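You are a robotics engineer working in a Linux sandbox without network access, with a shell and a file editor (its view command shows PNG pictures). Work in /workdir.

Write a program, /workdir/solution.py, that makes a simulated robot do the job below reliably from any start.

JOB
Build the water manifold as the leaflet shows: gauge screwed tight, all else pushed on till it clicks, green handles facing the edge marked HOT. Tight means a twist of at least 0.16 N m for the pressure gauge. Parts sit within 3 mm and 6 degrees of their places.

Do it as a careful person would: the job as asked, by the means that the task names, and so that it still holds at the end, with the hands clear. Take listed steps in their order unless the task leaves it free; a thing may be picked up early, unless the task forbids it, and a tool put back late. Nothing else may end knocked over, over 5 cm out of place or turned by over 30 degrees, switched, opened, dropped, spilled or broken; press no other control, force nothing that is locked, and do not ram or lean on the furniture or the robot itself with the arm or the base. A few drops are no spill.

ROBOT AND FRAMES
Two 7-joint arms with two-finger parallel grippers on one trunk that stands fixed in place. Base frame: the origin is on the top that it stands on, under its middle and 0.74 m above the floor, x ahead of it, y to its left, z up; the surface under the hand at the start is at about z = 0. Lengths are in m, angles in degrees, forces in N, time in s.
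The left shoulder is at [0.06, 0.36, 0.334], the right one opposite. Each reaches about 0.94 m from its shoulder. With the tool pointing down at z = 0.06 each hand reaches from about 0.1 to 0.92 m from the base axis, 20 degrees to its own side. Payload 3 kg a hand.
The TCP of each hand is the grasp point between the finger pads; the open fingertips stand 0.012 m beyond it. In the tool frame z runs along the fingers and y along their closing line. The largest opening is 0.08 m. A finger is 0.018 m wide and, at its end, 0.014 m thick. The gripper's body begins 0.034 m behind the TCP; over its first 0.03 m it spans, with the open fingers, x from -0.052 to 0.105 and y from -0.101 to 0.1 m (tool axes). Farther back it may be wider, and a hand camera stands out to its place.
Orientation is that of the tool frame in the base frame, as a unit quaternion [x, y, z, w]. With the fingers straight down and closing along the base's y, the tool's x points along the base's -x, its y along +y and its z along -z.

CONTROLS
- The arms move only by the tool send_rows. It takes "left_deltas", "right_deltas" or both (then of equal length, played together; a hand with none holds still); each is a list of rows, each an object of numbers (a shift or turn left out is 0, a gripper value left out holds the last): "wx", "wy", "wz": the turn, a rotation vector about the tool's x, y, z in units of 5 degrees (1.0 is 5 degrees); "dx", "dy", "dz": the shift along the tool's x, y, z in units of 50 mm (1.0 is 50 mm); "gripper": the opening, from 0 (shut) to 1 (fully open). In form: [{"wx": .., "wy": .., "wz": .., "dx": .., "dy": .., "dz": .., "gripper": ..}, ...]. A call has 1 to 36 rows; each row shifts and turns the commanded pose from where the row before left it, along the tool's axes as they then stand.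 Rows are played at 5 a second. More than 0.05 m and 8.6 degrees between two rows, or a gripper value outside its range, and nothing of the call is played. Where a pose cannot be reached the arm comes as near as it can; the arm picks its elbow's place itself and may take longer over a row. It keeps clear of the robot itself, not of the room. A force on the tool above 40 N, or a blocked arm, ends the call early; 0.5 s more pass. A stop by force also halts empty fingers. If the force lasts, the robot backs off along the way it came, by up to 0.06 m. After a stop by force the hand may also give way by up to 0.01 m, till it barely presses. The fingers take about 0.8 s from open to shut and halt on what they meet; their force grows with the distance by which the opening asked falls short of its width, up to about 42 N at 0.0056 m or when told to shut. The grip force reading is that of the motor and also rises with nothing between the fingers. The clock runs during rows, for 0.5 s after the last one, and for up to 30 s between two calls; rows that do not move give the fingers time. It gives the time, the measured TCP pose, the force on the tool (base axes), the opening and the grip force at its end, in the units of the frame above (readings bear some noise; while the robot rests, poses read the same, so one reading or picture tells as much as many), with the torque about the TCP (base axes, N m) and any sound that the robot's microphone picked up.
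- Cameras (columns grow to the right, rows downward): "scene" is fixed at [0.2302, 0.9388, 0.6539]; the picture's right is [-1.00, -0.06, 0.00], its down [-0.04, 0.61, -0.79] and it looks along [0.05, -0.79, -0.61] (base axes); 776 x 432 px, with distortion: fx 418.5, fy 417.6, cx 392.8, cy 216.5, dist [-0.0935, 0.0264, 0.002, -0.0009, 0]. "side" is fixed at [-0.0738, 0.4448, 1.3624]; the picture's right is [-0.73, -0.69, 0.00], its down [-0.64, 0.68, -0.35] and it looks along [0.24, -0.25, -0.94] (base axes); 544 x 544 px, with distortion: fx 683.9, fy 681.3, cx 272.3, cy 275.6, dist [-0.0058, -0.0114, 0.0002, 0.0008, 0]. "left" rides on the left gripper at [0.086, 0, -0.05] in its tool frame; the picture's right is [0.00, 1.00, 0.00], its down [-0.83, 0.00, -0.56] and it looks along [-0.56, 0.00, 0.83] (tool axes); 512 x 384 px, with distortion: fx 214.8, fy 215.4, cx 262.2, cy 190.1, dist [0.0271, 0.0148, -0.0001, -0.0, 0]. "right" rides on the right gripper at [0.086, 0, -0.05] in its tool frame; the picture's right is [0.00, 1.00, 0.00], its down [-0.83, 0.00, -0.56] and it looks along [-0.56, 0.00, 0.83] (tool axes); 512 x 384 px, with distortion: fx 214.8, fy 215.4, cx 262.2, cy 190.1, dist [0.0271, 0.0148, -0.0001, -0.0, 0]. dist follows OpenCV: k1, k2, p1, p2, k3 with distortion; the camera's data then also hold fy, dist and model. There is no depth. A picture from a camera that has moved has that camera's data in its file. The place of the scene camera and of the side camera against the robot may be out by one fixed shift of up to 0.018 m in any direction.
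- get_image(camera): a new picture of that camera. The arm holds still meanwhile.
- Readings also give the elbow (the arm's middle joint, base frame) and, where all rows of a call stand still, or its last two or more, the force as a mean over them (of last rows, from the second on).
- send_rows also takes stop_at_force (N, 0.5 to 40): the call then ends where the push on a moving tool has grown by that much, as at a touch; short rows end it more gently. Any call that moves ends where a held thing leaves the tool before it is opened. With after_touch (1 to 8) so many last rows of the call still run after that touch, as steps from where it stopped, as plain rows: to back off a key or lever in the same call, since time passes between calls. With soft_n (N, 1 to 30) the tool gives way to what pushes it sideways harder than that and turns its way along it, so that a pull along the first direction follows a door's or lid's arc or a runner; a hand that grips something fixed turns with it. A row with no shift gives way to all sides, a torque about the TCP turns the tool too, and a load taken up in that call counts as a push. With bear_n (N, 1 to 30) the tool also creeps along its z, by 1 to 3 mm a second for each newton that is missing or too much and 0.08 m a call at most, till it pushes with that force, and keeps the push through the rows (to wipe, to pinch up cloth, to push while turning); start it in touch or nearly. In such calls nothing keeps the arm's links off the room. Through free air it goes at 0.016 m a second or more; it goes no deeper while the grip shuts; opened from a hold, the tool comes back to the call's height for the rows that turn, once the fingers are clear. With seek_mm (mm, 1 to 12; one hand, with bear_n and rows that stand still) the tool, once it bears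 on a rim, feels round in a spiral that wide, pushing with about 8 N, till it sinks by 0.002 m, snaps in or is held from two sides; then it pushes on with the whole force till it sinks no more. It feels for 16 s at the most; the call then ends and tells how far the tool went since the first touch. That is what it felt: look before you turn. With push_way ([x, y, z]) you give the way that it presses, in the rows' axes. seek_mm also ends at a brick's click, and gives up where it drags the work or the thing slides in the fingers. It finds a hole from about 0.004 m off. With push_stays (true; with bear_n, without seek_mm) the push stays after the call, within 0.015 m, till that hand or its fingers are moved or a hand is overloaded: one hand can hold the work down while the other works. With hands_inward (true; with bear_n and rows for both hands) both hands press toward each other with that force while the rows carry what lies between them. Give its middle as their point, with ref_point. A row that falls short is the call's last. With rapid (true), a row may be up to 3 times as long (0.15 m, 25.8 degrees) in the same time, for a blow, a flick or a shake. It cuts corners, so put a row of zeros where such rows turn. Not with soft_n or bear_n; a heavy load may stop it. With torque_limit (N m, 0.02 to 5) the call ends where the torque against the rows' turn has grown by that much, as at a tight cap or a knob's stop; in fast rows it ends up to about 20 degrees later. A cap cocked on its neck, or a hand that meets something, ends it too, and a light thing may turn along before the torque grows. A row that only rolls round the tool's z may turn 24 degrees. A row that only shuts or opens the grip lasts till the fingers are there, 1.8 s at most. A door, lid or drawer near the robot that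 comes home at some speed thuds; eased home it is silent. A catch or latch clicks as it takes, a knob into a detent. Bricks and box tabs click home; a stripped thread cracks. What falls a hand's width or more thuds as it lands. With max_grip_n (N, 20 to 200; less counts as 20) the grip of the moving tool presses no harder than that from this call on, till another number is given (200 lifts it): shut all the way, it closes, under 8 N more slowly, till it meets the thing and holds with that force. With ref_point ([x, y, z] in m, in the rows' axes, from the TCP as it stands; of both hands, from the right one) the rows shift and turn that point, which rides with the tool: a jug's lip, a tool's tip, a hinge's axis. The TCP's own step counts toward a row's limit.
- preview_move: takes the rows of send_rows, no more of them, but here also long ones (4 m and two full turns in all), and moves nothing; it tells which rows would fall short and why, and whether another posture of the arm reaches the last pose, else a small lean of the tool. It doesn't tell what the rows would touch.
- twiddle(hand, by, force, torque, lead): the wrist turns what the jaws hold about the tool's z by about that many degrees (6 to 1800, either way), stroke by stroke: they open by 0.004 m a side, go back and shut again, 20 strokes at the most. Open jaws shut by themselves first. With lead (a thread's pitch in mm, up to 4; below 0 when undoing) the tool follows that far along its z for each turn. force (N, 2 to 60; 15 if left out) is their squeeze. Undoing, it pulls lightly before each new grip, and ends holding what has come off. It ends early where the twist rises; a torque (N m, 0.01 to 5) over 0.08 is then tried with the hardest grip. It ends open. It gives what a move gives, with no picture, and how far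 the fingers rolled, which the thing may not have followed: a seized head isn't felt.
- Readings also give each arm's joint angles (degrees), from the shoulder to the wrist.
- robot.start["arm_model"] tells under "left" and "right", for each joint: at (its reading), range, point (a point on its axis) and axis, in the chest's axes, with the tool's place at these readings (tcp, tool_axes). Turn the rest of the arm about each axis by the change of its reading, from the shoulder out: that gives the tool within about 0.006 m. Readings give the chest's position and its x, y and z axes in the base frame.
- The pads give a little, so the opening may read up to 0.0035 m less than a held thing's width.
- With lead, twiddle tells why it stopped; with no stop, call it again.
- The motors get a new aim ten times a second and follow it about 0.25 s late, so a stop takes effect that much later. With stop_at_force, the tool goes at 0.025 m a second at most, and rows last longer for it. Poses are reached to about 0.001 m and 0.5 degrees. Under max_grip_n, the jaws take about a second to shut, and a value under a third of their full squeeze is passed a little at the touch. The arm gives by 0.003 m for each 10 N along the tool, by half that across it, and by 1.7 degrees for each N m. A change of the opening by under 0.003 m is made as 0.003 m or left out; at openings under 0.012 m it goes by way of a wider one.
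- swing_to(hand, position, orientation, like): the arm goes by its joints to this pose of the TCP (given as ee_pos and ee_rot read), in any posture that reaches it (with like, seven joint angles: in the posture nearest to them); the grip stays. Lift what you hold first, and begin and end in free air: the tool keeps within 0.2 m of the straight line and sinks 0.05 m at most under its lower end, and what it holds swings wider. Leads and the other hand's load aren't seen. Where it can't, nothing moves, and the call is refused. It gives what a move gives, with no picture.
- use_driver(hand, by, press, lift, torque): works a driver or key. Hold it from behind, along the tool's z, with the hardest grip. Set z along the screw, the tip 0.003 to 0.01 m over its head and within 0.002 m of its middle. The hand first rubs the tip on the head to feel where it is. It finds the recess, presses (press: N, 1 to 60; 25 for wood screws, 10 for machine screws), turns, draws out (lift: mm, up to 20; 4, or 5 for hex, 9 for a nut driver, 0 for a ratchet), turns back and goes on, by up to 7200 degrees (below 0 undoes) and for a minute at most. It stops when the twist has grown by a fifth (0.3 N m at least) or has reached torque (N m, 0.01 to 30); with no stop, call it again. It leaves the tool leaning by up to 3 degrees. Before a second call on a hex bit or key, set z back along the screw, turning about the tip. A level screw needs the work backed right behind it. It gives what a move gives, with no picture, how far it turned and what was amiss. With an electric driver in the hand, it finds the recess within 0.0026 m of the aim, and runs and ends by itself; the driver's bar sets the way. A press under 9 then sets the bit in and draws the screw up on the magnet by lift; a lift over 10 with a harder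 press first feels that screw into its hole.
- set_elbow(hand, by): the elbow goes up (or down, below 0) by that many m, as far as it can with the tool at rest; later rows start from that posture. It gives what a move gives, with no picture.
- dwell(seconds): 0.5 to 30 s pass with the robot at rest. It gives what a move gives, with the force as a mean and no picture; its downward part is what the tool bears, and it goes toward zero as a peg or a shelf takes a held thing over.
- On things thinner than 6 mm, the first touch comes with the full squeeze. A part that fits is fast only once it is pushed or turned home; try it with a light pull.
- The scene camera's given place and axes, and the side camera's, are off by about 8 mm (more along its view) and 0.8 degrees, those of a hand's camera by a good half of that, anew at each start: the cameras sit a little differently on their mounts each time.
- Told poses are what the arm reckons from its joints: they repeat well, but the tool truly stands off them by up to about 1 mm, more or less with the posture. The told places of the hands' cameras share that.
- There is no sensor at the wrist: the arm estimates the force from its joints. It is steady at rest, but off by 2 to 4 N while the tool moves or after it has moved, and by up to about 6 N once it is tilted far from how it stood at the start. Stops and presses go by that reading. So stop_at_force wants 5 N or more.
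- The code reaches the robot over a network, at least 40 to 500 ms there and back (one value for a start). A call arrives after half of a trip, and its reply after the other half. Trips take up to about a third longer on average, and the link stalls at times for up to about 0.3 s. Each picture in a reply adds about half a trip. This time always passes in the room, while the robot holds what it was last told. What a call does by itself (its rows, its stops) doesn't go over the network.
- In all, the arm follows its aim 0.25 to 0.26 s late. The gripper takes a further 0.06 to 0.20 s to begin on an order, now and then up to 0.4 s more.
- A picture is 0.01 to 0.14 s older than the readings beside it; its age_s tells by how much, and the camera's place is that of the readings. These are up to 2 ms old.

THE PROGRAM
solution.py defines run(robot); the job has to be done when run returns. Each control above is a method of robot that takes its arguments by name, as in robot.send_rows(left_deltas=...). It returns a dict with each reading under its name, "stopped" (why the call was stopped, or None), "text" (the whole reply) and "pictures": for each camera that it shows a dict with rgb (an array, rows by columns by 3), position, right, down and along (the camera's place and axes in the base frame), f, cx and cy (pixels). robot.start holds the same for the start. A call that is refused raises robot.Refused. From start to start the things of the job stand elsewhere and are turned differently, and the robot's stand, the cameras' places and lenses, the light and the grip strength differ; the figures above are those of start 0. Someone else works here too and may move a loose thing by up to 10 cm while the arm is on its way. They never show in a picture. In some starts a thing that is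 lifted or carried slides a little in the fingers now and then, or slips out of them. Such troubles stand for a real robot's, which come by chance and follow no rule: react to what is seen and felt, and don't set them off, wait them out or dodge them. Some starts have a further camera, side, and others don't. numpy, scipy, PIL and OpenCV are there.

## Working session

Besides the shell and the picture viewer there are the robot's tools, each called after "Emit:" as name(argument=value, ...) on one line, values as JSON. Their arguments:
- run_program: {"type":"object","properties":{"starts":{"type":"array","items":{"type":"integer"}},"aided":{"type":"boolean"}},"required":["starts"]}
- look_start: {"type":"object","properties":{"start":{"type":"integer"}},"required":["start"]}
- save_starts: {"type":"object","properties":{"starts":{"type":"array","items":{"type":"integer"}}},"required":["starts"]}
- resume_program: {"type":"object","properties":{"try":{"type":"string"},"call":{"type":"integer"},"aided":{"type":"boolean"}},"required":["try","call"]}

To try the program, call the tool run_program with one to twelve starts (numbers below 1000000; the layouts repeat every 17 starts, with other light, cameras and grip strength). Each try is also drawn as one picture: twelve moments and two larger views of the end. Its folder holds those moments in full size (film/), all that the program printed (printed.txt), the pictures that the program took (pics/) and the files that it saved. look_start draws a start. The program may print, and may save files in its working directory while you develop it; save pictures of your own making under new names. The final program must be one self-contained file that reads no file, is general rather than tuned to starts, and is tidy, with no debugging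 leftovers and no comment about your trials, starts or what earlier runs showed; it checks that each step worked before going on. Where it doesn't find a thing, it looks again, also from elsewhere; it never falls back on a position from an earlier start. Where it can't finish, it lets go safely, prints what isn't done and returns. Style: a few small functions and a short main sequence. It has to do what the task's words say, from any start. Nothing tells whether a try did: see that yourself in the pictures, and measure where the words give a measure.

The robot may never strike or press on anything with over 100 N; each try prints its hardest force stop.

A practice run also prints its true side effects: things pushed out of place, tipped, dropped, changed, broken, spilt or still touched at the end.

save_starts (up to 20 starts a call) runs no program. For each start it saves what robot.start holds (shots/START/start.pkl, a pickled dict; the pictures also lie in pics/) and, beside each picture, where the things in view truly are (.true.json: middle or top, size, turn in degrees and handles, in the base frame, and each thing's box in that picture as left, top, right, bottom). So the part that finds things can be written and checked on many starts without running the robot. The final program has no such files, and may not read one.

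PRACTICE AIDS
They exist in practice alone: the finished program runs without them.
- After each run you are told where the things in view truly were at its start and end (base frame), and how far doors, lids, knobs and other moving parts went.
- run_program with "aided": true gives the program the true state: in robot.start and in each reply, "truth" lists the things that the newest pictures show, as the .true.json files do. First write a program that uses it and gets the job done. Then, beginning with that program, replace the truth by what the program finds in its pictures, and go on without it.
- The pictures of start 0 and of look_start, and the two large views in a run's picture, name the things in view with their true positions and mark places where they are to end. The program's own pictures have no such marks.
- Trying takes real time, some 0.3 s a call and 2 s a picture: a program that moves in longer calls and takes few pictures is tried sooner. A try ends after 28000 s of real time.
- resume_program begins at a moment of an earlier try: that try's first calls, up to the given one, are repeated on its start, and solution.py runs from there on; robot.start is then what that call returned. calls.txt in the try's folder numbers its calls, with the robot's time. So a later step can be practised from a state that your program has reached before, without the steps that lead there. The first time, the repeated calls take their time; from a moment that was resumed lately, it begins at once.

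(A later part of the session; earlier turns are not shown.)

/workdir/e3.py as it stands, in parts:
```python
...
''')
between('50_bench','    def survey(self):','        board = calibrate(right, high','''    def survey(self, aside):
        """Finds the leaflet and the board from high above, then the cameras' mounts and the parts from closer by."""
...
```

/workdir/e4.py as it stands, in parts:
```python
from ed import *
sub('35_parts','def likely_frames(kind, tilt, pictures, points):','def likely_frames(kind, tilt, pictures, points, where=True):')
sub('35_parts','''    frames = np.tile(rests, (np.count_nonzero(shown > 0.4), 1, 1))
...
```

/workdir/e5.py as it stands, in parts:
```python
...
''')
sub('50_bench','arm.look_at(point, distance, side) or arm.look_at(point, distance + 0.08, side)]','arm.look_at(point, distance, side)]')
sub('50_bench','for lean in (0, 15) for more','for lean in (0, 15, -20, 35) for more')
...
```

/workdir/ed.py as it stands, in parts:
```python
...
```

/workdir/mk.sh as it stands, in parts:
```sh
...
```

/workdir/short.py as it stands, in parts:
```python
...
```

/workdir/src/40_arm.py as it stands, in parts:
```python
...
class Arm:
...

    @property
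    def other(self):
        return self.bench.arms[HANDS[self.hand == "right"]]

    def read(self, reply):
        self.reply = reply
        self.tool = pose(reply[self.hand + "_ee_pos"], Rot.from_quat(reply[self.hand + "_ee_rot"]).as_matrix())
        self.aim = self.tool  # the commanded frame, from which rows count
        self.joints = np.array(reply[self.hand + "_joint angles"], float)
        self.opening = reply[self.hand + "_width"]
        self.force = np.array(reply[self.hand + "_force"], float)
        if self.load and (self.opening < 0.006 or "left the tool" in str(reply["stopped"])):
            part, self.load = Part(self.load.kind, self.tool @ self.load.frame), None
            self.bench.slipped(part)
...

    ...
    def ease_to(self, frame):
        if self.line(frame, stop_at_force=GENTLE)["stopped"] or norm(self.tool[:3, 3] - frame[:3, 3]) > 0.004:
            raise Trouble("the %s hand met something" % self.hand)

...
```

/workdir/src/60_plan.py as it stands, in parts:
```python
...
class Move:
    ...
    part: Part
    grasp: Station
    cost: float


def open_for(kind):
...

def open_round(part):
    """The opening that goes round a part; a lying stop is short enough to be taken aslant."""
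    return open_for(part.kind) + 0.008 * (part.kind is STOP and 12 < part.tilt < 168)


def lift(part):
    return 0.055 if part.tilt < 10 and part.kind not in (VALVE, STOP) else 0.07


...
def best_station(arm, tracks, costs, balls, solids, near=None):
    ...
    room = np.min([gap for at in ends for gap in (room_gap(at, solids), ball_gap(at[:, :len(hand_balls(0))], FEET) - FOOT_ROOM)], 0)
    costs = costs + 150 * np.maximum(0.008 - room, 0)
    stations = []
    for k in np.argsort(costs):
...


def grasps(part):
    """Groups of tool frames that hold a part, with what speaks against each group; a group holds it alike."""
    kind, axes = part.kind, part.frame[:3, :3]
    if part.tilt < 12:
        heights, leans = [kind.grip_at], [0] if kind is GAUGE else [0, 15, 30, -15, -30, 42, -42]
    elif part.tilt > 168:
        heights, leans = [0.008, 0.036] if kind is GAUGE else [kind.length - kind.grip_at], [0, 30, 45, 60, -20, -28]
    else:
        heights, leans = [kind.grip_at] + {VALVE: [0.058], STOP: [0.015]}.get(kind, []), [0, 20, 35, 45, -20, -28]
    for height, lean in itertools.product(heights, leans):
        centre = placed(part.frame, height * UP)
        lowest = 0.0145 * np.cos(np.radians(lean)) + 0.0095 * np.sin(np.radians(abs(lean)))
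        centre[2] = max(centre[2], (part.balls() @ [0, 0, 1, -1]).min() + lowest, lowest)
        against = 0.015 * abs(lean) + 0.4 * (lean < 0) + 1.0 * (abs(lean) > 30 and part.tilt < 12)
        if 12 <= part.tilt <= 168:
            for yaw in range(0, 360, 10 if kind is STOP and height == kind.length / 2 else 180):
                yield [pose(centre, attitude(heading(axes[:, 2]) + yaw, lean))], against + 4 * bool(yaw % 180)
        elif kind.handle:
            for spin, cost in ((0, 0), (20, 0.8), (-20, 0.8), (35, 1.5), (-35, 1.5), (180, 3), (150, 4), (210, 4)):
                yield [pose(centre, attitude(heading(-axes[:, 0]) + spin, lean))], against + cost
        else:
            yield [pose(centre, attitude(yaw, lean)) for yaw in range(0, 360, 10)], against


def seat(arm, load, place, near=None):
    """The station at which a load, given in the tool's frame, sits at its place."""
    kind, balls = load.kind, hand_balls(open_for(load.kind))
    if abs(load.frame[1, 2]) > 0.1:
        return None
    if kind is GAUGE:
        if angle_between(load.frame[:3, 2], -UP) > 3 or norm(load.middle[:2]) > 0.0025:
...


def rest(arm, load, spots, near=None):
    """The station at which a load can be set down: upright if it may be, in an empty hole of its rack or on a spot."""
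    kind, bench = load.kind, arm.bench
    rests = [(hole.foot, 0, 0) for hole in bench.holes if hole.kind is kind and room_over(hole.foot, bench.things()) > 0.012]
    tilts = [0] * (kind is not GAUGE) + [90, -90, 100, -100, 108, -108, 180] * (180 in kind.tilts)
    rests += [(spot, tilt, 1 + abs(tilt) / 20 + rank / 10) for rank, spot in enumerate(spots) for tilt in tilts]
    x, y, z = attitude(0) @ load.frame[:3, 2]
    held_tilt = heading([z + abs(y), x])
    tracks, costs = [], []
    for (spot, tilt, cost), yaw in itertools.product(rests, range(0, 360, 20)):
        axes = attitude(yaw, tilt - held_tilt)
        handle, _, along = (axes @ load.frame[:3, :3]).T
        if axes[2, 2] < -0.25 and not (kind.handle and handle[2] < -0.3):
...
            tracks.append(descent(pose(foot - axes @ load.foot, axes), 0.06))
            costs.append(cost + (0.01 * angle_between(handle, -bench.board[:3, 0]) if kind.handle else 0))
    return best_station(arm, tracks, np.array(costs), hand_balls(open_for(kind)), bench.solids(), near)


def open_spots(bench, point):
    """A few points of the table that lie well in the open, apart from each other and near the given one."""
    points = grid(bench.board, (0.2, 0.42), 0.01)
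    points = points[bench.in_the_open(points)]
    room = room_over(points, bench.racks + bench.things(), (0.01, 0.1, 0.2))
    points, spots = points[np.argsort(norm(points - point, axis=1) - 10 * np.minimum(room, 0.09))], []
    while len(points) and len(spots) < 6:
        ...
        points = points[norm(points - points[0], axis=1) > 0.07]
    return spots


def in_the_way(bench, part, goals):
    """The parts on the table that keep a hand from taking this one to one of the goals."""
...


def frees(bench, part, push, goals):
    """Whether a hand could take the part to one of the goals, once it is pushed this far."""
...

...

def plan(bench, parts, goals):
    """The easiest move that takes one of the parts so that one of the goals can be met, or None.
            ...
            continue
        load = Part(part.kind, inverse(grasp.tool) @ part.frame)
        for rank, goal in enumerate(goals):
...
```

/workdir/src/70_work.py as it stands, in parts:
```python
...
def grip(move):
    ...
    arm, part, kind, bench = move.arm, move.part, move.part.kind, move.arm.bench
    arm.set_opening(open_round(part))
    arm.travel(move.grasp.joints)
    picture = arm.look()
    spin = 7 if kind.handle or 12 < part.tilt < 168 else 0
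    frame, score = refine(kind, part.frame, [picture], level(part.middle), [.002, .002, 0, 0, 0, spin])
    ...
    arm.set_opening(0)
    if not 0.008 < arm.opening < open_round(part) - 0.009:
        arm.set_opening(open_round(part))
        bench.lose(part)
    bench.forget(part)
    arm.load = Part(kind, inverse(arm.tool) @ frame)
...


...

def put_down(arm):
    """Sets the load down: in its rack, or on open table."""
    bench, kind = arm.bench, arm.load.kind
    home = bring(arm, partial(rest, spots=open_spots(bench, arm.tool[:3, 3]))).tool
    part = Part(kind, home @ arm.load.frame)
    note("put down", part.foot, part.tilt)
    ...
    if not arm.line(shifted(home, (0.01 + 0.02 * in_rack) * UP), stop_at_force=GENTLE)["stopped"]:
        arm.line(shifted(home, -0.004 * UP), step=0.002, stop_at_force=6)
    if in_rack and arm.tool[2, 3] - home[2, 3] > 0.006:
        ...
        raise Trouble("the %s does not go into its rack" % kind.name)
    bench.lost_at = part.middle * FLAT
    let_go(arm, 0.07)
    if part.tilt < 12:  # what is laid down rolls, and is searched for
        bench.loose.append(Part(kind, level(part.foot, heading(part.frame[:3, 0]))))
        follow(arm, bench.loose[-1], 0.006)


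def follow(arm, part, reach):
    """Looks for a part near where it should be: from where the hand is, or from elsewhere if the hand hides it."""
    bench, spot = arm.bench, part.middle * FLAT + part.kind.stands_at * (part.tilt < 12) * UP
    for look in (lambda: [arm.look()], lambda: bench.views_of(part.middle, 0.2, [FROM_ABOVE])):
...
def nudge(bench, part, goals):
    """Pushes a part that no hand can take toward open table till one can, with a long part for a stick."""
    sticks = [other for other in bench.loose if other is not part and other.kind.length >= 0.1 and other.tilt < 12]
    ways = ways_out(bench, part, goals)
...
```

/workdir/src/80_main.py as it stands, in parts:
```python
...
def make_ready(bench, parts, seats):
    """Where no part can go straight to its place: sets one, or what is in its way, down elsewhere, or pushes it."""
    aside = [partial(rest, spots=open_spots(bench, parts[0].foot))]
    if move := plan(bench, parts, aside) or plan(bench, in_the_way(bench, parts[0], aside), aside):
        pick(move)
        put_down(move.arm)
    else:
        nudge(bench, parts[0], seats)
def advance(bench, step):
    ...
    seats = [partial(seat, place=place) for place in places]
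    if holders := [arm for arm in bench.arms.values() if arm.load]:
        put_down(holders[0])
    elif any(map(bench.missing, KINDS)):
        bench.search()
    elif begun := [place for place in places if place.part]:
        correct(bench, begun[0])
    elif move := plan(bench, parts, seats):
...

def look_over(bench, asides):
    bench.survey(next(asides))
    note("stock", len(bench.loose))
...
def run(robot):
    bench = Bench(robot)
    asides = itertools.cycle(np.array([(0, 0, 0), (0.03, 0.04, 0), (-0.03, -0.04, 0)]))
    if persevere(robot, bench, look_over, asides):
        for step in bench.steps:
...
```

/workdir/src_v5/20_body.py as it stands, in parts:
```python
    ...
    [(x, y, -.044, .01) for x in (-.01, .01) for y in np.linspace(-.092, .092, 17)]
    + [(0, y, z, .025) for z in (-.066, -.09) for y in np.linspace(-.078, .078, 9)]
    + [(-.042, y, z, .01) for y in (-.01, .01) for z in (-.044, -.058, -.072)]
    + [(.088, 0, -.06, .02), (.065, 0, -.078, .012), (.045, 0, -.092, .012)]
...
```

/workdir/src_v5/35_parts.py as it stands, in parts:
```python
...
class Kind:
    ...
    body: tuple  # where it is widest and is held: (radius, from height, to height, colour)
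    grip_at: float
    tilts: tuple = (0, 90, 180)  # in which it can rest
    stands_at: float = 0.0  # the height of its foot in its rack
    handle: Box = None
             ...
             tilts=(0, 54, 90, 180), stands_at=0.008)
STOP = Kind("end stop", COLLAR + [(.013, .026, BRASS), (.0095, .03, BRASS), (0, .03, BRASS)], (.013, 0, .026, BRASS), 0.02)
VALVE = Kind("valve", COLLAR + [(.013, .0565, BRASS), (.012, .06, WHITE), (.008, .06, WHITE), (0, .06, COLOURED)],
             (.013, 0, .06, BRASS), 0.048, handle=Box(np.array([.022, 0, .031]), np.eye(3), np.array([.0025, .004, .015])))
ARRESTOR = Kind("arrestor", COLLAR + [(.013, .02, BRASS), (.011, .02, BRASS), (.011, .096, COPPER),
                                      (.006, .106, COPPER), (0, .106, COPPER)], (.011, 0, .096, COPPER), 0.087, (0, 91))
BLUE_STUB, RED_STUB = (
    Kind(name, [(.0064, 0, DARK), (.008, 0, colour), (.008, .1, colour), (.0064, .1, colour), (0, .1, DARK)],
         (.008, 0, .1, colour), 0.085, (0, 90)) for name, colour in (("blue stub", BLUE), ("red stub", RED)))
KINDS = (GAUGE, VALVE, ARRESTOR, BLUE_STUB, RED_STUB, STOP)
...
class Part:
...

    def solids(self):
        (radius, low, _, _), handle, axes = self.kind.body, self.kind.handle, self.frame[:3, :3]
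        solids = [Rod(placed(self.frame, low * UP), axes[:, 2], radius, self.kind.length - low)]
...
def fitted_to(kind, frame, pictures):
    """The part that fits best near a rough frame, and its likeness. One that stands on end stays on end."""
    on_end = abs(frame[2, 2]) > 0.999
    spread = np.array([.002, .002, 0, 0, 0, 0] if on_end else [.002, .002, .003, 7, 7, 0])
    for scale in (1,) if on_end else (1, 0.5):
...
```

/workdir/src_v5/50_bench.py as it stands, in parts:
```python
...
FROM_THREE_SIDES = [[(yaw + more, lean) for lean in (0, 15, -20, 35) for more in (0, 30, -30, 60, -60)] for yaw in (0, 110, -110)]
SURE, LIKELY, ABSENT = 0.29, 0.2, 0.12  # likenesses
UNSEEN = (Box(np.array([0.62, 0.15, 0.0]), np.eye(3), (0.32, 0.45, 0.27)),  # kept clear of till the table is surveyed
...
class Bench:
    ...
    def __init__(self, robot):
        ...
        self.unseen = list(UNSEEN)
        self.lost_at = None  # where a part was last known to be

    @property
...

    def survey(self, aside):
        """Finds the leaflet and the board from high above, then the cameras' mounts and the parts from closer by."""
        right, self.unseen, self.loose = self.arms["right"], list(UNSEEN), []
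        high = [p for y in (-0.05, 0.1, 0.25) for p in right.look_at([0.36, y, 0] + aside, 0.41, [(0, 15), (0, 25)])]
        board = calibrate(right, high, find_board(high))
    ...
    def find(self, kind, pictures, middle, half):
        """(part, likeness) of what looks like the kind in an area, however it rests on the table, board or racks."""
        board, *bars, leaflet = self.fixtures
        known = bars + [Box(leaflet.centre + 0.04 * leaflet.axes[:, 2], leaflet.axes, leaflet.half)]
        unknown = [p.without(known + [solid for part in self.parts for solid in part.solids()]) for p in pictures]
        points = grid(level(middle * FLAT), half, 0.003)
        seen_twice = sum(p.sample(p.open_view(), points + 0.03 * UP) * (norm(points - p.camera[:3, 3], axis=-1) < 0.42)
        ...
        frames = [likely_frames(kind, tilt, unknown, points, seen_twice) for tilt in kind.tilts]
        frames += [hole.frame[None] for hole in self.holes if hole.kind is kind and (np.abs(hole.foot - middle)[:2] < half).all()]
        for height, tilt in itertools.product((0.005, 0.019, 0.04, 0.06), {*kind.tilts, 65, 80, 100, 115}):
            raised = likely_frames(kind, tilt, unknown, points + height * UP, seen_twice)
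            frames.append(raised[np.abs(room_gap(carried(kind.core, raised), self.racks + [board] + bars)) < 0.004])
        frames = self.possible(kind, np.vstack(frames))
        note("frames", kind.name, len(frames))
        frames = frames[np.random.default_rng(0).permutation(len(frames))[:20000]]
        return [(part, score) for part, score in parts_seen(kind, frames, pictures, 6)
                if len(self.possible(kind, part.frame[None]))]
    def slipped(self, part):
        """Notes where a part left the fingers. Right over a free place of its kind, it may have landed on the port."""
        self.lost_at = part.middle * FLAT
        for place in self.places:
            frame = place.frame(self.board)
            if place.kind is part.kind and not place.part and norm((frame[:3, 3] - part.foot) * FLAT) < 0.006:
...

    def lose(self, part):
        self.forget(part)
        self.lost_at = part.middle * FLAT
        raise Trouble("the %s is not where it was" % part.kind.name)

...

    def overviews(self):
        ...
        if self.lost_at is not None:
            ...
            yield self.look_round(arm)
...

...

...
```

```bash
cd /workdir; cat > e10.py <<'EOF'
from ed import *
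sub('20_body','''    + [(0, y, z, .025) for z in (-.066, -.09) for y in np.linspace(-.078, .078, 9)]
''','''    + [(0, y, z, radius - (radius - .025) * abs(y) / .078) for y in np.linspace(-.078, .078, 9)
       for z, radius in ((-.066, .026), (-.084, .03), (-.1, .033))]
''')
# bumps
sub('40_arm','''            raise Trouble("the %s hand met something" % self.hand)''','''            self.bench.tried.append(frame)
            raise Trouble("the %s hand met something" % self.hand)''')
sub('50_bench','''        self.lost_at = None  # where a part was last known to be
''','''        self.tried = []  # tool frames that have not led to the goal
        self.lost_at = None  # where a part was last known to be
        self.searched = False  # whether all that is missing has been searched for
        self.asides = itertools.cycle(np.array([(0, 0, 0), (0.03, 0.04, 0), (-0.03, -0.04, 0)]))  # to vary the views
''')
sub('60_plan','''    costs = costs + 150 * np.maximum(0.008 - room, 0)
''','''    tried = sum((np.abs(tracks[:, 3] - frame)[:, :3] < [0.3, 0.3, 0.3, 0.04]).all((1, 2)) for frame in arm.bench.tried)
    costs = costs + 150 * np.maximum(0.008 - room, 0) + 4 * tried
''')
# survey / search
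sub('50_bench','def survey(self, aside):','def survey(self):')
sub('50_bench','''        right, self.unseen, self.loose = self.arms["right"], list(UNSEEN), []
''','''        right, aside, self.unseen, self.loose = self.arms["right"], next(self.asides), list(UNSEEN), []
''')
sub('80_main','''def look_over(bench, asides):
    bench.survey(next(asides))''','''def look_over(bench):
    bench.survey()''')
sub('80_main','''    asides = itertools.cycle(np.array([(0, 0, 0), (0.03, 0.04, 0), (-0.03, -0.04, 0)]))
    if persevere(robot, bench, look_over, asides):''','''    if persevere(robot, bench, look_over):''')
sub('50_bench','''        self.lost_at = part.middle * FLAT
        for place in self.places:
            frame''','''        self.miss(part)
        for place in self.places:
            frame''')
sub('50_bench','''    def lose(self, part):
        self.forget(part)
        self.lost_at = part.middle * FLAT
''','''    def miss(self, part):
        self.forget(part)
        self.lost_at, self.searched = part.middle * FLAT, False

    def lose(self, part):
        self.miss(part)
''')
between('50_bench','    def overviews(self):','    def confirm(','''    def overviews(self):
        """Sets of pictures of one stretch of the table after another, first of where something was lost."""
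        aside = next(self.asides)
        if self.lost_at is not None:
            yield self.views_of(self.lost_at + aside / 3, 0.24, FROM_THREE_SIDES)
        for arm in sorted(self.arms.values(), key=lambda a: norm(a.tool[:3, 3] - self.board[:3, 3])):
            yield self.look_round(arm)
        for x, y in ((0, -.1), (0, .1), (-.2, 0), (.25, -.35), (0, -.55), (-.25, -.35), (.25, .35), (0, .5), (-.25, .38), (.4, 0)):
            yield self.views_of(placed(self.board, [x, y, 0]) + aside, 0.3, FROM_THREE_SIDES)

    def search(self):
        """Finds every part that is missing, taking a close look at each thing that may be one."""
        for pictures in self.overviews():
            self.loose = [part for part in self.loose if not self.gone(part, pictures)]
            for kind in KINDS:
                while self.missing(kind) and self.confirm(self.find(kind, pictures, *TABLE_AREA)):
                    pass
            if not any(map(self.missing, KINDS)):
                return
        self.searched = True
        raise Trouble("one %s is nowhere to be seen" % next(filter(self.missing, KINDS)).name)

''')
sub('80_main','''    elif any(map(bench.missing, KINDS)):
        bench.search()
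    elif begun := [place for place in places if place.part]:
''','''    elif any(map(bench.missing, KINDS)) and not (bench.searched and parts + begun):
        bench.search()
    elif begun:
''')
sub('80_main','''    if holders :=''','''    begun = [place for place in places if place.part]
    if holders :=''')
# leaning in holes
sub('50_bench','''        frames += [hole.frame[None] for hole in self.holes if hole.kind is kind and (np.abs(hole.foot - middle)[:2] < half).all()]
''','''        frames += [varied(hole.frame, level(hole.foot + 0.012 * UP), LEANS_IN_HOLE) for hole in self.holes
                   if hole.kind is kind and (np.abs(hole.foot - middle)[:2] < half).all()]
''')
sub('50_bench','''        frames = self.possible(kind, np.vstack(frames))
        note("frames", kind.name, len(frames))
        frames = frames[np.random.default_rng(0).permutation(len(frames))[:20000]]
''','''        frames = self.possible(kind, np.vstack([some[::len(some) // 6000 + 1] for some in frames]))
        note("frames", kind.name, len(frames))
''')
sub('50_bench','''SURE, LIKELY''','''LEANS_IN_HOLE = np.array([(0, 0, 0, x, y, 0) for x in range(-18, 19, 3) for y in range(-18, 19, 3)])
SURE, LIKELY''')
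sub('35_parts','''    def solids(self):
        (radius''','''    @property
    def on_end(self):
        return abs(self.frame[2, 2]) > 0.999

    def in_hand(self, tool):
        """The part with its frame in the tool's. A stub's ends are alike, and the far one counts as its foot."""
        frame = inverse(tool) @ self.frame
        if self.kind in (BLUE_STUB, RED_STUB) and norm(frame[:3, 3]) < 0.4 * self.kind.length:
            frame = frame @ pose(self.kind.length * UP, turn([1, 0, 0], 180))
        return Part(self.kind, frame)

    def solids(self):
        (radius''')
sub('35_parts','''    on_end = abs(frame[2, 2]) > 0.999
    spread''','''    on_end = Part(kind, frame).on_end
    spread''')
sub('60_plan','''        load = Part(part.kind, inverse(grasp.tool) @ part.frame)''','''        load = part.in_hand(grasp.tool)''')
sub('70_work','''    arm.load = Part(kind, inverse(arm.tool) @ frame)''','''    arm.load = part.in_hand(arm.tool)''')
between('60_plan','def grasps(part):','def seat(','''def grasps(part):
    """Groups of tool frames that hold a part, with what speaks against each group; a group holds it alike."""
    kind, axes = part.kind, part.frame[:3, :3]
    if part.tilt < 25:
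        heights, leans = [kind.grip_at], [0] if kind is GAUGE and part.on_end else [0, 15, 30, -15, -30, 42, -42]
        leans += [] if part.on_end else [part.tilt, -part.tilt]
    elif part.tilt > 168:
        heights, leans = [0.008, 0.036] if kind is GAUGE else [kind.length - kind.grip_at], [0, 30, 45, 60, -20, -28]
    else:
        heights, leans = [kind.grip_at, *kind.other_grips], [0, 20, 35, 45, -20, -28]
    for height, lean in itertools.product(heights, leans):
        centre = placed(part.frame, height * UP)
        lowest = 0.0145 * np.cos(np.radians(lean)) + 0.0095 * np.sin(np.radians(abs(lean)))
        centre[2] = max(centre[2], (part.balls() @ [0, 0, 1, -1]).min() + lowest, lowest)
        against = 0.015 * abs(lean) + 0.4 * (lean < 0) + 1.0 * (abs(lean) > 30 and part.on_end) + 0.3 * heights.index(height)
        if not part.on_end:
            for yaw in range(0, 360, 10 if kind is STOP and height == kind.length / 2 else 180):
                yield [pose(centre, attitude(heading(axes[:, 2]) + yaw, lean))], against + 4 * bool(yaw % 180)
        elif kind.handle:
            for spin, cost in ((0, 0), (20, 0.8), (-20, 0.8), (35, 1.5), (-35, 1.5), (180, 3), (150, 4), (210, 4)):
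                yield [pose(centre, attitude(heading(-axes[:, 0]) + spin, lean))], against + cost
        else:
            yield [pose(centre, attitude(yaw, lean)) for yaw in range(0, 360, 10)], against


''')
sub('60_plan','''(part.kind is STOP and 12 < part.tilt < 168)''','''(part.kind is STOP and not part.on_end)''')
sub('60_plan','''0.055 if part.tilt < 10 and''','''0.055 if part.tilt < 25 and''')
sub('35_parts','''    grip_at: float
''','''    grip_at: float
    other_grips: tuple = ()  # heights at which it may also be taken where it lies
''')
sub('35_parts','''(.013, 0, .026, BRASS), 0.02)''','''(.013, 0, .026, BRASS), 0.02,
            other_grips=(0.015,))''')
sub('35_parts','''(.013, 0, .06, BRASS), 0.048, handle=''','''(.013, 0, .06, BRASS), 0.048, other_grips=(0.058, 0.005),
             handle=''')
sub('35_parts','''(.011, 0, .096, COPPER), 0.087, (0, 91))''','''(.011, 0, .096, COPPER), 0.087,
                other_grips=(0.07, 0.05, 0.012), tilts=(0, 91))''')
sub('35_parts','''(.008, 0, .1, colour), 0.085, (0, 90)) for name, colour in''','''(.008, 0, .1, colour), 0.085, other_grips=(0.015, 0.068, 0.032, 0.05), tilts=(0, 90))
    for name, colour in''')
between('60_plan','def rest(','def open_spots','''def rest(arm, load, spots, near=None):
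    """The station at which a load can be set down: upright if it may be, in an empty hole of its rack or on a spot."""
    kind, bench = load.kind, arm.bench
    rests = [(hole.foot, 0, 0) for hole in bench.holes if hole.kind is kind and room_over(hole.foot, bench.things()) > 0.012]
    tilts = [0] * (kind is not GAUGE) + [90, -90, 100, -100, 108, -108] + [180] * (180 in kind.tilts)
    rests += [(spot, tilt, 1 + abs(tilt) / 20 + rank / 10) for rank, spot in enumerate(spots) for tilt in tilts]
    x, y, z = attitude(0) @ load.frame[:3, 2]
    held_tilt = heading([z + abs(y), x])
    tracks, costs, next_grasps = [], [], []
    for (spot, tilt, cost), yaw in itertools.product(rests, range(0, 360, 20)):
        axes = attitude(yaw, tilt - held_tilt)
        handle, _, along = (axes @ load.frame[:3, :3]).T
        if axes[2, 2] < -0.25 and not (kind.handle and handle[2] < -0.35):
            foot = spot + kind.at_rest(angle_between(along, UP), heading(along), kind.length / 2)[:3, 3]
            tracks.append(descent(pose(foot - axes @ load.foot, axes), 0.06))
            costs.append(cost + (0.01 * angle_between(handle, -bench.board[:3, 0]) if kind.handle else 0))
            next_grasps.append(pose(spot + 0.03 * (along * FLAT + UP), attitude(heading(along), 45)) if along[2] < 0.9
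                               else level(UP))
    if not tracks:
        return None
    cramped = room_gap(carried(hand_balls(OPEN), np.array(next_grasps)), bench.solids()) < 0.01
    return best_station(arm, tracks, np.array(costs) + 5 * cramped, hand_balls(open_for(kind)), bench.solids(), near)


''')
sub('70_work','''    spin = 7 if kind.handle or 12 < part.tilt < 168 else 0''','''    spin = 7 if kind.handle or 25 < part.tilt < 168 else 0''')
sub('70_work','''        arm.line(shifted(home, -0.004 * UP), step=0.002, stop_at_force=6)''','''        arm.line(shifted(home, -0.04 * UP), step=0.002, stop_at_force=6)''')
sub('70_work','''    bench.lost_at = part.middle * FLAT
    let_go(arm, 0.07)
    if part.tilt < 12:  # what is laid down rolls, and is searched for
        bench.loose.append(Part(kind, level(part.foot, heading(part.frame[:3, 0]))))
        follow(arm, bench.loose[-1], 0.006)
''','''    bench.miss(part)
    let_go(arm, 0.07)
    if part.tilt < 12:
        bench.loose.append(Part(kind, level(part.foot, heading(part.frame[:3, 0]))))
        follow(arm, bench.loose[-1], 0.008)
    else:  # it may roll, and is searched for
        bench.tried.append(home)
''')
sub('70_work','''other.kind.length >= 0.1 and other.tilt < 12]''','''other.kind.length >= 0.1 and other.on_end]''')
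sub('70_work','''part.kind.stands_at * (part.tilt < 12) * UP''','''part.kind.stands_at * part.on_end * UP''')
EOF
python e10.py; cat > t21.py <<'EOF'
# offline: a part lies somewhere; does the planning chain get it to its place?
from tplan import *
rng=np.random.default_rng(int(sys.argv[1]))
def lay(b,k,near):
    for _ in range(3000):
        xy=near*FLAT+rng.normal(0,.035,3)*FLAT if near is not None else A([rng.uniform(.13,.56),rng.uniform(-.2,.58),0])
        tilt=rng.choice([t for t in k.tilts if t]+[90 if k is not GAUGE else 54]);F=k.at_rest(tilt,rng.uniform(0,360),k.length/2)
        if k.handle and tilt==90:F=F@level(np.zeros(3),rng.choice([-78,78]))
        for z in (0,.018,.02):
            p=Part(k,shifted(F,xy+z*UP));g=room_gap(p.balls()[None],b.things()+b.racks)[0]
            if g>-.001 and (z==0 or room_over(p.middle*FLAT,b.racks+b.fixtures[:1],[z-.003])<0) and b.fixtures[-1].gap(A([[[*p.middle*FLAT+.2*UP,0]]]))[0]>0:return p
def settle(ld,st):
    p=Part(ld.kind,st.tool@ld.frame);k=p.kind
    if p.tilt<12:return Part(k,level(p.foot,heading(p.frame[:3,0])))
    t=min([t for t in k.tilts if t],key=lambda t:abs(t-p.tilt));t=54 if k is GAUGE and t==90 else t
    F=k.at_rest(t,heading(p.frame[:3,2]),k.length/2)
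    if k.handle and t==90:F=F@level(np.zeros(3),rng.choice([-78,78]))
    return Part(k,shifted(F,p.middle*FLAT))
for n in range(int(sys.argv[2])):
    s=rng.integers(17);b=world(s);si=rng.choice(list(map(int,sys.argv[3].split(',')))) ;step=b.steps[si];k=step[0].kind
    for pl in [pl for st in b.steps[:si] for pl in st]+step[:-1]:
        c=[p for p in b.loose if p.kind is pl.kind];b.forget(c[rng.integers(len(c))]);pl.part=Part(pl.kind,pl.frame(b.board));pl.done=True
    c=[p for p in b.loose if p.kind is k];old=c[rng.integers(len(c))];b.forget(old);p=lay(b,k,old.foot if rng.random()<.6 else None);b.loose.append(p)
    seats=[partial(seat,place=step[-1])];t=time.time();o=[];r='LOOP';first=(p.middle*1e3).round(),round(heading(p.frame[:3,2])),round(p.tilt)
    for _ in range(5):
        if m:=plan(b,[p],seats):r='ok';break
        aside=[partial(rest,spots=open_spots(b,p.foot))]
        if m:=plan(b,[p],aside) or plan(b,in_the_way(b,p,aside),aside):
            ld=m.part.in_hand(m.grasp.tool);b.forget(m.part);st=rest(m.arm,ld,open_spots(b,m.part.foot),m.grasp.joints);q=settle(ld,st);b.loose.append(q)
            if q.tilt>12:b.tried.append(st.tool)
            o.append(('' if m.part is p else 'clear')+f'{m.arm.hand[0]}{att(m.grasp.tool)[1]}>t{q.tilt:.0f}@{q.foot[0]:.2f},{q.foot[1]:.2f}')
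            if m.part is p:p=q
        else:r='NOGRASP';break
    print(r,s,k.name,*first,*o,round(time.time()-t),flush=True)
EOF
(timeout 570 python t21.py 1 60 2,3,4,5,6 > t1.txt &  timeout 570 python t21.py 2 60 0,1,2,3,4,5,6 > t2.txt; wait); cat t1.txt t2.txt | awk '{print $1,$3}' | sort | uniq -c | tr '\n' ';'; echo; cat t1.txt t2.txt | grep -v ^ok | cut -c1-150
```

```text
      1 LOOP gauge;     19 LOOP valve;      2 NOGRASP arrestor;      4 NOGRASP blue;      5 NOGRASP end;      3 NOGRASP gauge;      1 NOGRASP red;      8 NOGRASP valve;     19 ok arrestor;     15 ok blue;      1 ok end;      4 ok gauge;     23 ok red;
NOGRASP 5 valve [119. -51.  13.] 164 90 1
LOOP 10 valve [ 519. -187.   13.] 0 90 r0>t90@0.49,-0.16 r0>t90@0.50,-0.13 r20>t90@0.51,-0.10 l0>t90@0.50,-0.08 r0>t90@0.51,-0.20 43
LOOP 10 valve [188.  84.  30.] -50 180 r0>t180@0.46,-0.10 r0>t180@0.46,-0.10 r-28>t90@0.53,-0.15 r0>t90@0.50,-0.25 r20>t90@0.51,-0.19 83
NOGRASP 1 blue stub [225. 489.   8.] -17 90 0
LOOP 13 valve [217. -92.  13.] 69 90 l20>t90@0.51,-0.25 r0>t90@0.50,-0.25 r20>t90@0.50,-0.12 r0>t90@0.51,-0.09 l0>t90@0.51,-0.25 25
LOOP 7 valve [ 180. -112.   13.] 168 90 l20>t90@0.13,-0.10 l0>t90@0.49,-0.14 r0>t90@0.52,-0.15 l0>t90@0.53,-0.16 l0>t90@0.53,-0.16 29
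LOOP 2 valve [ 455. -149.   30.] 60 180 l-20>t90@0.54,0.43 l0>t90@0.51,0.41 l0>t90@0.50,0.46 l0>t90@0.50,0.49 l0>t90@0.50,0.46 42
NOGRASP 5 red stub [206. 289.  26.] 88 90 1
LOOP 3 valve [240. -70.  13.] -175 90 l0>t90@0.32,-0.08 r0>t90@0.46,-0.21 l0>t90@0.49,-0.18 l-20>t90@0.49,-0.17 l0>t90@0.49,-0.17 24
LOOP 7 valve [143.  52.  30.] -164 180 r0>t180@0.49,-0.17 l30>t180@0.45,-0.22 r0>t180@0.49,-0.22 l-20>t90@0.52,0.47 l-20>t90@0.50,0.57 75
LOOP 16 valve [295. -32.  30.] 36 180 r0>t180@0.51,-0.15 l-20>t90@0.52,-0.20 r20>t90@0.52,-0.17 r0>t90@0.51,-0.14 r20>t90@0.50,-0.12 45
LOOP 9 valve [465. -33.  13.] -14 90 r20>t90@0.49,-0.18 r0>t90@0.49,-0.21 l0>t90@0.49,-0.24 r20>t90@0.50,-0.19 r0>t90@0.51,-0.16 29
LOOP 11 valve [169. -36.  13.] -98 90 l0>t90@0.13,-0.10 l20>t90@0.46,-0.07 r0>t90@0.49,-0.19 r20>t90@0.49,-0.22 r20>t90@0.49,-0.19 28
LOOP 6 valve [342. -60.  30.] -101 180 r-20>t90@0.52,-0.16 r20>t90@0.52,-0.14 r0>t90@0.51,-0.14 r20>t90@0.47,-0.17 r0>t90@0.49,-0.15 28
LOOP 16 valve [441. 428.  30.] -134 180 l-20>t90@0.50,0.49 l0>t90@0.50,0.59 l0>t90@0.50,0.62 l0>t90@0.50,0.57 l0>t90@0.50,0.54 26
NOGRASP 0 blue stub [293. 581.  28.] 31 90 0
NOGRASP 6 valve [312. 217.  31.] -145 90 0
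NOGRASP 3 valve [293. -93.  13.] -7 90 0
NOGRASP 14 end stop [169. 266.  13.] 68 90 2
LOOP 15 valve [422. 462.  30.] 146 180 l-28>t90@0.47,0.58 l20>t90@0.48,0.55 l0>t90@0.48,0.52 l0>t90@0.48,0.49 l0>t90@0.48,0.46 24
NOGRASP 8 end stop [210. 485.  13.] 176 90 2
NOGRASP 0 valve [ 279. -123.   13.] 18 90 0
NOGRASP 3 gauge [479. 432.  26.] -75 54 0
LOOP 9 valve [291. -41.  30.] -162 180 l30>t180@0.46,-0.10 r-28>t90@0.53,-0.15 r20>t90@0.51,-0.12 r0>t90@0.52,-0.15 r20>t90@0.50,-0.05 56
NOGRASP 10 end stop [113. 456.  13.] -134 90 2
NOGRASP 10 valve [146.  31.  13.] -94 90 0
NOGRASP 8 valve [419. 372.  48.] 95 180 r-28>t90@0.18,-0.07 12
LOOP 0 gauge [193. -76.  26.] 156 54 clearl0>t0@0.43,-0.12 clearl0>t0@0.15,-0.15 clearl0>t0@0.15,-0.15 clearl0>t0@0.15,-0.15 clearl0>t0@0.15,-0.15 40
LOOP 3 valve [259. -55.  13.] -124 90 r20>t90@0.49,-0.10 r0>t90@0.51,-0.09 l0>t90@0.51,-0.09 l20>t90@0.50,-0.09 r0>t90@0.50,-0.09 32
NOGRASP 2 gauge [424.  85.  44.] -98 54 0
NOGRASP 6 blue stub [284. 577.  28.] -132 90 1
LOOP 11 valve [154. 168.  13.] -54 90 r-20>t90@0.47,-0.06 r0>t90@0.51,-0.25 r0>t90@0.50,-0.25 r20>t90@0.49,-0.25 r20>t90@0.50,-0.25 26
NOGRASP 4 end stop [325.  20.  35.] 168 180 1
NOGRASP 14 end stop [ 99. 487.  17.] -174 180 0
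NOGRASP 10 valve [323. -39.  13.] 14 90 0
LOOP 2 valve [303. -60.  30.] -32 180 l0>t180@0.39,-0.09 l-20>t180@0.49,-0.20 l-20>t180@0.49,-0.20 l-20>t180@0.49,-0.20 l-20>t180@0.49,-0.20 77
LOOP 13 valve [192. -28.  13.] -22 90 l20>t90@0.46,-0.07 r0>t90@0.48,-0.06 r20>t90@0.50,-0.04 l0>t90@0.50,-0.16 r20>t90@0.50,-0.19 28
NOGRASP 8 blue stub [ 351. -148.    8.] -10 90 0
NOGRASP 15 arrestor [328. 430.  13.] 40 90 0
NOGRASP 7 arrestor [176. 255.  13.] 74 91 0
NOGRASP 9 gauge [ 355. -193.   44.] 110 54 0
LOOP 11 valve [500. 504.  30.] 143 180 l0>t180@0.51,0.50 l0>t180@0.51,0.50 l30>t180@0.51,0.50 l0>t180@0.51,0.50 l30>t180@0.51,0.50 57
NOGRASP 5 valve [103. -67.  13.] -115 90 0
```

```bash
cd /workdir; cat > e11.py <<'EOF'
from ed import *
sub('35_parts','other_grips=(0.058, 0.005)','other_grips=(0.058, 0.0625, 0.005, 0.03)')
between('60_plan','def open_round(part):','def lift(','''def open_round(load):
    """The opening that goes round a load; one that is taken aslant needs more."""
    if not load.aslant:
        return open_for(load.kind)
    x, y, _, radius = load.balls().T
    return min(2 * (np.abs(y) + radius)[np.abs(x) < 0.011 + radius].max(initial=0) + 0.016, OPEN)


''')
sub('35_parts','''    def in_hand(self, tool):''','''    @property
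    def aslant(self):
        """Of a load: whether it lies other than flat between the pads."""
        return abs(self.frame[1, 2]) > 0.1

    def in_hand(self, tool):''')
sub('60_plan','''    grasp: Station
    cost: float
''','''    grasp: Station
    goal: partial
    cost: float
''')
sub('60_plan','def grasps(part):','def grasps(part, aslant):')
sub('60_plan','''            for yaw in range(0, 360, 10 if kind is STOP and height == kind.length / 2 else 180):
                yield [pose(centre, attitude(heading(axes[:, 2]) + yaw, lean))], against + 4 * bool(yaw % 180)
''','''            for yaw in range(0, 360, 12 if aslant else 180):
                off_middle = abs(height - kind.length / 2) * abs(np.sin(np.radians(yaw)))
                if off_middle < 0.02:
                    yield [pose(centre, attitude(heading(axes[:, 2]) + yaw, lean))], against + 100 * off_middle
''')
sub('60_plan','''    if abs(load.frame[1, 2]) > 0.1:
        return None
''','')
sub('60_plan','''    tilts = [0] * (kind is not GAUGE) + [90, -90, 100, -100, 108, -108] + [180] * (180 in kind.tilts)
    rests += [(spot, tilt, 1 + abs(tilt) / 20 + rank / 10) for rank, spot in enumerate(spots) for tilt in tilts]
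    x, y, z = attitude(0) @ load.frame[:3, 2]
    held_tilt = heading([z + abs(y), x])
''','''    tilts = [0] * (kind is not GAUGE) + [90, -90, 100, -100, 108, -108] + [180] * (180 in kind.tilts)
    rests += [(spot, tilt, 1 + abs(tilt) / 20 + rank / 10) for rank, spot in enumerate(spots) for tilt in tilts]
    rests = [(spot, tilt, cost) for spot, tilt, cost in rests if abs(tilt) == 90 or not load.aslant]
    held_tilt = heading((attitude(0) @ load.frame[:3, 2])[[2, 0]])
''')
sub('60_plan','''    return best_station(arm, tracks, np.array(costs) + 5 * cramped, hand_balls(open_for(kind)), bench.solids(), near)''',
'''    balls = hand_balls(open_round(load))
    return best_station(arm, tracks, np.array(costs) + 5 * cramped, balls, bench.solids(), near)''')
sub('60_plan','''def open_spots(bench, point):
    """A few points of the table that lie well in the open, apart from each other and near the given one."""
    points = grid(bench.board, (0.2, 0.42), 0.01)
    points = points[bench.in_the_open(points)]
''','''def set_aside(bench, point, beyond=0.0):
    """The goal of setting a load down well in the open, near the point but beyond this distance from it."""
    points = grid(bench.board, (0.2, 0.42), 0.01)
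    points = points[bench.in_the_open(points) & (norm(points - point, axis=-1) > beyond)]
''')
sub('60_plan','''    return spots

''','''    return partial(rest, spots=spots)

''')
between('60_plan','def in_the_way(','def frees(','''def in_the_way(bench, part):
    """The parts on the table that keep a hand from taking this one."""
    near = [other for other in bench.loose if other is not part and norm(other.middle - part.middle) < 0.14
            and room_over(other.foot, bench.racks) > 0]
    loose, bench.loose = bench.loose, [other for other in bench.loose if other not in near]
    move, bench.loose = near and plan_aside(bench, [part], part.middle), loose
    balls = carried(hand_balls(open_round(part.in_hand(move.grasp.tool))), move.grasp.track) if move else None
    return [other for other in near if move and room_gap(balls, other.solids()).min() < 0.008]


''')
between('60_plan','def plan(bench',None,'''def plan(bench, parts, goals, aslant=False):
    """The easiest move that takes one of the parts so that one of the goals can be met, or None.

    A goal gives the station for an arm and its load, or None; earlier goals are preferred.
    """
    best, stations = None, {}
    options = [(against + 2 * norm(part.foot - FOOT[arm.hand]) + 0.3 * np.allclose(arm.joints, PARKED[arm.hand], atol=10), arm, part, tools)
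               for part in parts for tools, against in grasps(part, aslant) for arm in bench.arms.values()]
    for against, arm, part, tools in sorted(options, key=lambda option: option[0]):
        if best and against + (10 if aslant else 1.2) > best.cost:
            break
        balls = hand_balls(open_round(part.in_hand(tools[0])))
        grasp = best_station(arm, [descent(tool, lift(part)) for tool in tools], 0, balls, bench.solids())
        if grasp is None:
            continue
        load = part.in_hand(grasp.tool)
        for rank, goal in enumerate(goals):
            key = (arm, goal, part.kind, *np.round(load.frame[:3, [2, 3, 0 if part.kind.handle else 2]], 3).ravel())
            if key not in stations:
                stations[key] = goal(arm, load)
            if stations[key]:
                cost = against + grasp.cost + stations[key].cost + rank + 0.002 * np.abs(grasp.joints - stations[key].joints).sum()
                if best is None or cost < best.cost:
                    best = Move(arm, part, grasp, goal, cost)
    return best


def plan_aside(bench, parts, point, beyond=0.0):
    """A move that sets one of the parts down in the open; taking it aslant is the last resort."""
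    goals = [set_aside(bench, point, beyond)]
    return plan(bench, parts, goals) or plan(bench, [part for part in parts if not part.on_end], goals, aslant=True)
''')
sub('70_work','''    arm.set_opening(open_round(part))
    arm.travel(move.grasp.joints)''','''    opening = open_round(part.in_hand(move.grasp.tool))
    arm.set_opening(opening)
    arm.travel(move.grasp.joints)''')
sub('70_work','''    if not 0.008 < arm.opening < open_round(part) - 0.009:
        arm.set_opening(open_round(part))''','''    if not 0.008 < arm.opening < opening - 0.009:
        arm.set_opening(opening)''')
sub('70_work','''    arm.load.frame[1, 3] = -np.round(arm.load.frame[1, 2], 1) * kind.length / 2  # the fingers centre it
''','''    if not arm.load.aslant:
        arm.load.frame[1, 3] = 0  # the fingers centre it
''')
sub('70_work','''def put_down(arm):
    """Sets the load down: in its rack, or on open table."""
    bench, kind = arm.bench, arm.load.kind
    home = bring(arm, partial(rest, spots=open_spots(bench, arm.tool[:3, 3]))).tool
''','''def put_down(arm, goal=None):
    """Sets the load down: in its rack, or on open table."""
    bench, kind = arm.bench, arm.load.kind
    home = bring(arm, goal or set_aside(bench, arm.tool[:3, 3] * FLAT)).tool
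''')
sub('80_main','''    aside = [partial(rest, spots=open_spots(bench, parts[0].foot))]
    if move := plan(bench, parts, aside) or plan(bench, in_the_way(bench, parts[0], aside), aside):
        pick(move)
        put_down(move.arm)
''','''    point = parts[0].middle * FLAT
    if move := plan_aside(bench, parts, point) or plan_aside(bench, in_the_way(bench, parts[0]), point, beyond=0.18):
        pick(move)
        put_down(move.arm, move.goal)
''')
EOF
python e11.py; python - <<'EOF'
s=open('t21.py').read()
s=s.replace("""        aside=[partial(rest,spots=open_spots(b,p.foot))]
        if m:=plan(b,[p],aside) or plan(b,in_the_way(b,p,aside),aside):""","""        if m:=plan_aside(b,[p],p.middle*FLAT) or plan_aside(b,in_the_way(b,p),p.middle*FLAT,.18):""")
s=s.replace("rest(m.arm,ld,open_spots(b,m.part.foot),m.grasp.joints)","m.goal(m.arm,ld,near=m.grasp.joints)")
s=s.replace("[90 if k is not GAUGE else 54])","[90 if k is not GAUGE else 54]*5)").replace("{att(m.grasp.tool)[1]}>","{att(m.grasp.tool)[1]}{\"A\"*int(ld.aslant)}>")
open('t21.py','w').write(s)
s=open('tplan.py').read()
s=s.replace("m=plan(b,parts,[partial(rest,spots=open_spots(b,parts[0].foot))])","m=plan_aside(b,parts,parts[0].foot)").replace("rest(m.arm,ld,open_spots(b,m.part.foot),m.grasp.joints)","m.goal(m.arm,ld,near=m.grasp.joints)")
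open('tplan.py','w').write(s)
EOF
(timeout 570 python t21.py 1 60 2,3,4,5,6 > t1.txt &  timeout 570 python t21.py 2 60 0,1,2,3,4,5,6 > t2.txt; wait); cat t1.txt t2.txt | awk '{print $1,$3}' | sort | uniq -c | tr -s ' ' | tr '\n' ';'; echo; cat t1.txt t2.txt | grep -v ^ok | cut -c1-150; cat t1.txt t2.txt | grep '^ok.*valve' | cut -c1-150 | head
```

```text
 1 NOGRASP arrestor; 4 NOGRASP blue; 2 NOGRASP end; 3 NOGRASP valve; 16 ok arrestor; 14 ok blue; 10 ok end; 9 ok gauge; 26 ok red; 35 ok valve;
NOGRASP 10 blue stub [320. -37.   8.] 6 90 3
NOGRASP 14 arrestor [182. 424.  13.] 64 90 3
NOGRASP 4 valve [408.  17.  48.] 78 180 1
NOGRASP 12 blue stub [254. 409.   8.] 7 90 4
NOGRASP 7 blue stub [462. 350.   8.] 53 90 4
NOGRASP 16 blue stub [298. 546.  28.] -10 90 4
NOGRASP 14 end stop [169. 266.  13.] 68 90 2
NOGRASP 0 valve [186. 435.  13.] -30 90 4
NOGRASP 14 valve [149. 313.  30.] 14 180 1
NOGRASP 13 end stop [208. 518.  33.] 146 90 3
ok 5 valve [119. -51.  13.] 164 90 l-28A>t90@0.49,-0.16 r45>t0@0.48,-0.08 15
ok 16 valve [222. -96.  13.] -77 90 l0>t90@0.47,-0.19 r45>t0@0.51,-0.06 15
ok 13 valve [217. -92.  13.] 69 90 l20>t90@0.51,-0.25 r45>t0@0.51,-0.10 22
ok 2 valve [ 304. -103.   13.] -142 90 r20>t90@0.52,-0.18 l-20>t0@0.51,0.43 22
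ok 0 valve [ 181. -152.   13.] 167 90 r-20>t0@0.46,-0.22 6
ok 2 valve [ 150. -147.   30.] 98 180 l0>t180@0.51,0.43 l-20>t90@0.48,0.56 l-20>t0@0.51,0.41 29
ok 14 valve [140. -72.  13.] -80 90 l0>t90@0.49,-0.15 r-20>t0@0.51,-0.04 26
ok 2 valve [51. 91. 13.] -12 90 l45>t0@0.15,-0.09 2
ok 9 valve [219. 238.  31.] -80 90 r0A>t90@0.50,-0.10 l45>t0@0.41,-0.09 19
ok 4 valve [417. -51.  13.] 179 90 r0A>t90@0.52,-0.21 l-20>t0@0.51,0.43 16
```

```bash
cd /workdir; cat > e12.py <<'EOF'
from ed import *
sub('60_plan','def rest(arm, load, spots, near=None):','def rest(arm, load, holes, spots, near=None):')
sub('60_plan','for hole in bench.holes if hole.kind is kind and room_over','for hole in holes if hole.kind is kind and room_over')
sub('60_plan','''    return partial(rest, spots=spots)
''','''    return partial(rest, holes=[hole for hole in bench.holes if norm(hole.foot - point) >= beyond], spots=spots)
''')
sub('60_plan','''    """The parts on the table that keep a hand from taking this one."""''','''    """The parts that keep a hand from taking this one. Those in racks count only if it has fallen over."""''')
sub('60_plan','''            and room_over(other.foot, bench.racks) > 0]''','''            and not (part.on_end and room_over(other.foot, bench.racks) < 0)]''')
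sub('50_bench','''{*kind.tilts, 65, 80, 100, 115}):''','''{*kind.tilts, 30, 47, 65, 80, 100, 115}):''')
sub('50_bench','''        unknown = [p.without(known + [solid for part in self.parts for solid in part.solids()]) for p in pictures]
''','''        parts = [solid for part in self.parts for solid in part.solids()]
        unknown = [p.without(known + parts) for p in pictures]
''')
sub('50_bench','''self.racks + [board] + bars)) < 0.004])''','''self.racks + [board] + bars + parts)) < 0.004])''')
sub('50_bench','''however it rests on the table, board or racks."""''','''however it rests on the table or on other things."""''')
sub('50_bench','some[::len(some) // 6000 + 1]','some[::len(some) // 4000 + 1]')
EOF
python e12.py; (timeout 500 python t21.py 3 25 5,6,4 > t1.txt &  timeout 500 python tplan.py 2 5 11 13 16 > t2.txt; wait); cat t1.txt | awk '{print $1,$3}' | sort | uniq -c | tr -s ' ' | tr '\n' ';'; echo; grep -E -v '^ok[^>]*$' t1.txt | cut -c1-150; python short.py < t2.txt | cut -c1-250; ./mk.sh src/[0-9]*.py
```

```text
 1 NOGRASP blue; 10 ok arrestor; 5 ok blue; 9 ok red;
NOGRASP 4 blue stub [169. 315.   8.] 75 90 5
ok 2 arrestor [151. 254.  13.] 63 90 r35A>t91@0.19,-0.04 r-20>t0@0.30,-0.20 17
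ok 2 blue stub [424. 227.  26.] -120 90 l45A>t90@0.46,0.42 5
ok 3 arrestor [ 237. -212.   33.] -152 90 r45>t91@0.18,-0.04 r-20>t0@0.30,-0.20 26
5 65 ...STICK l arrestor(0, 15) [166. 399.] >90(0,45)t30f0.0c11.1 >75(-15,45)t30f0.0c7.9 [174. 458.] lh6(-110,-15)>(14,-15)[4.5,2.9]
11 70 ...STICK l red stub(30, 42) [193. 449.] >-15(30,45)t3f0.0c3.9 [222. 441.] lh6(70,15)>(-24,15)[4.5,2.8]
13 93 ...STICK r arrestor(0, 30) [160. 459.] >90(-30,60)t30f-0.3c4.9 [160. 489.] lh6(-170,-15)>(-1,-15)[4.0,2.5]
16 86 ..lh6(120,0)>(-12,0)[3.1,2.1] STICK r arrestor(0, 30) [169. 353.] >60(-60,60)t30f-0.2c8.4 stuck [184. 379.] STICK l arrestor(0, 30) [184. 379.] >90(0,45)t15f0.0c8.9 >75(-15,45)t15f0.0c7.6 [192. 438.] lh3(-130,-15)>(14,-15)[4.7,4.6]
```

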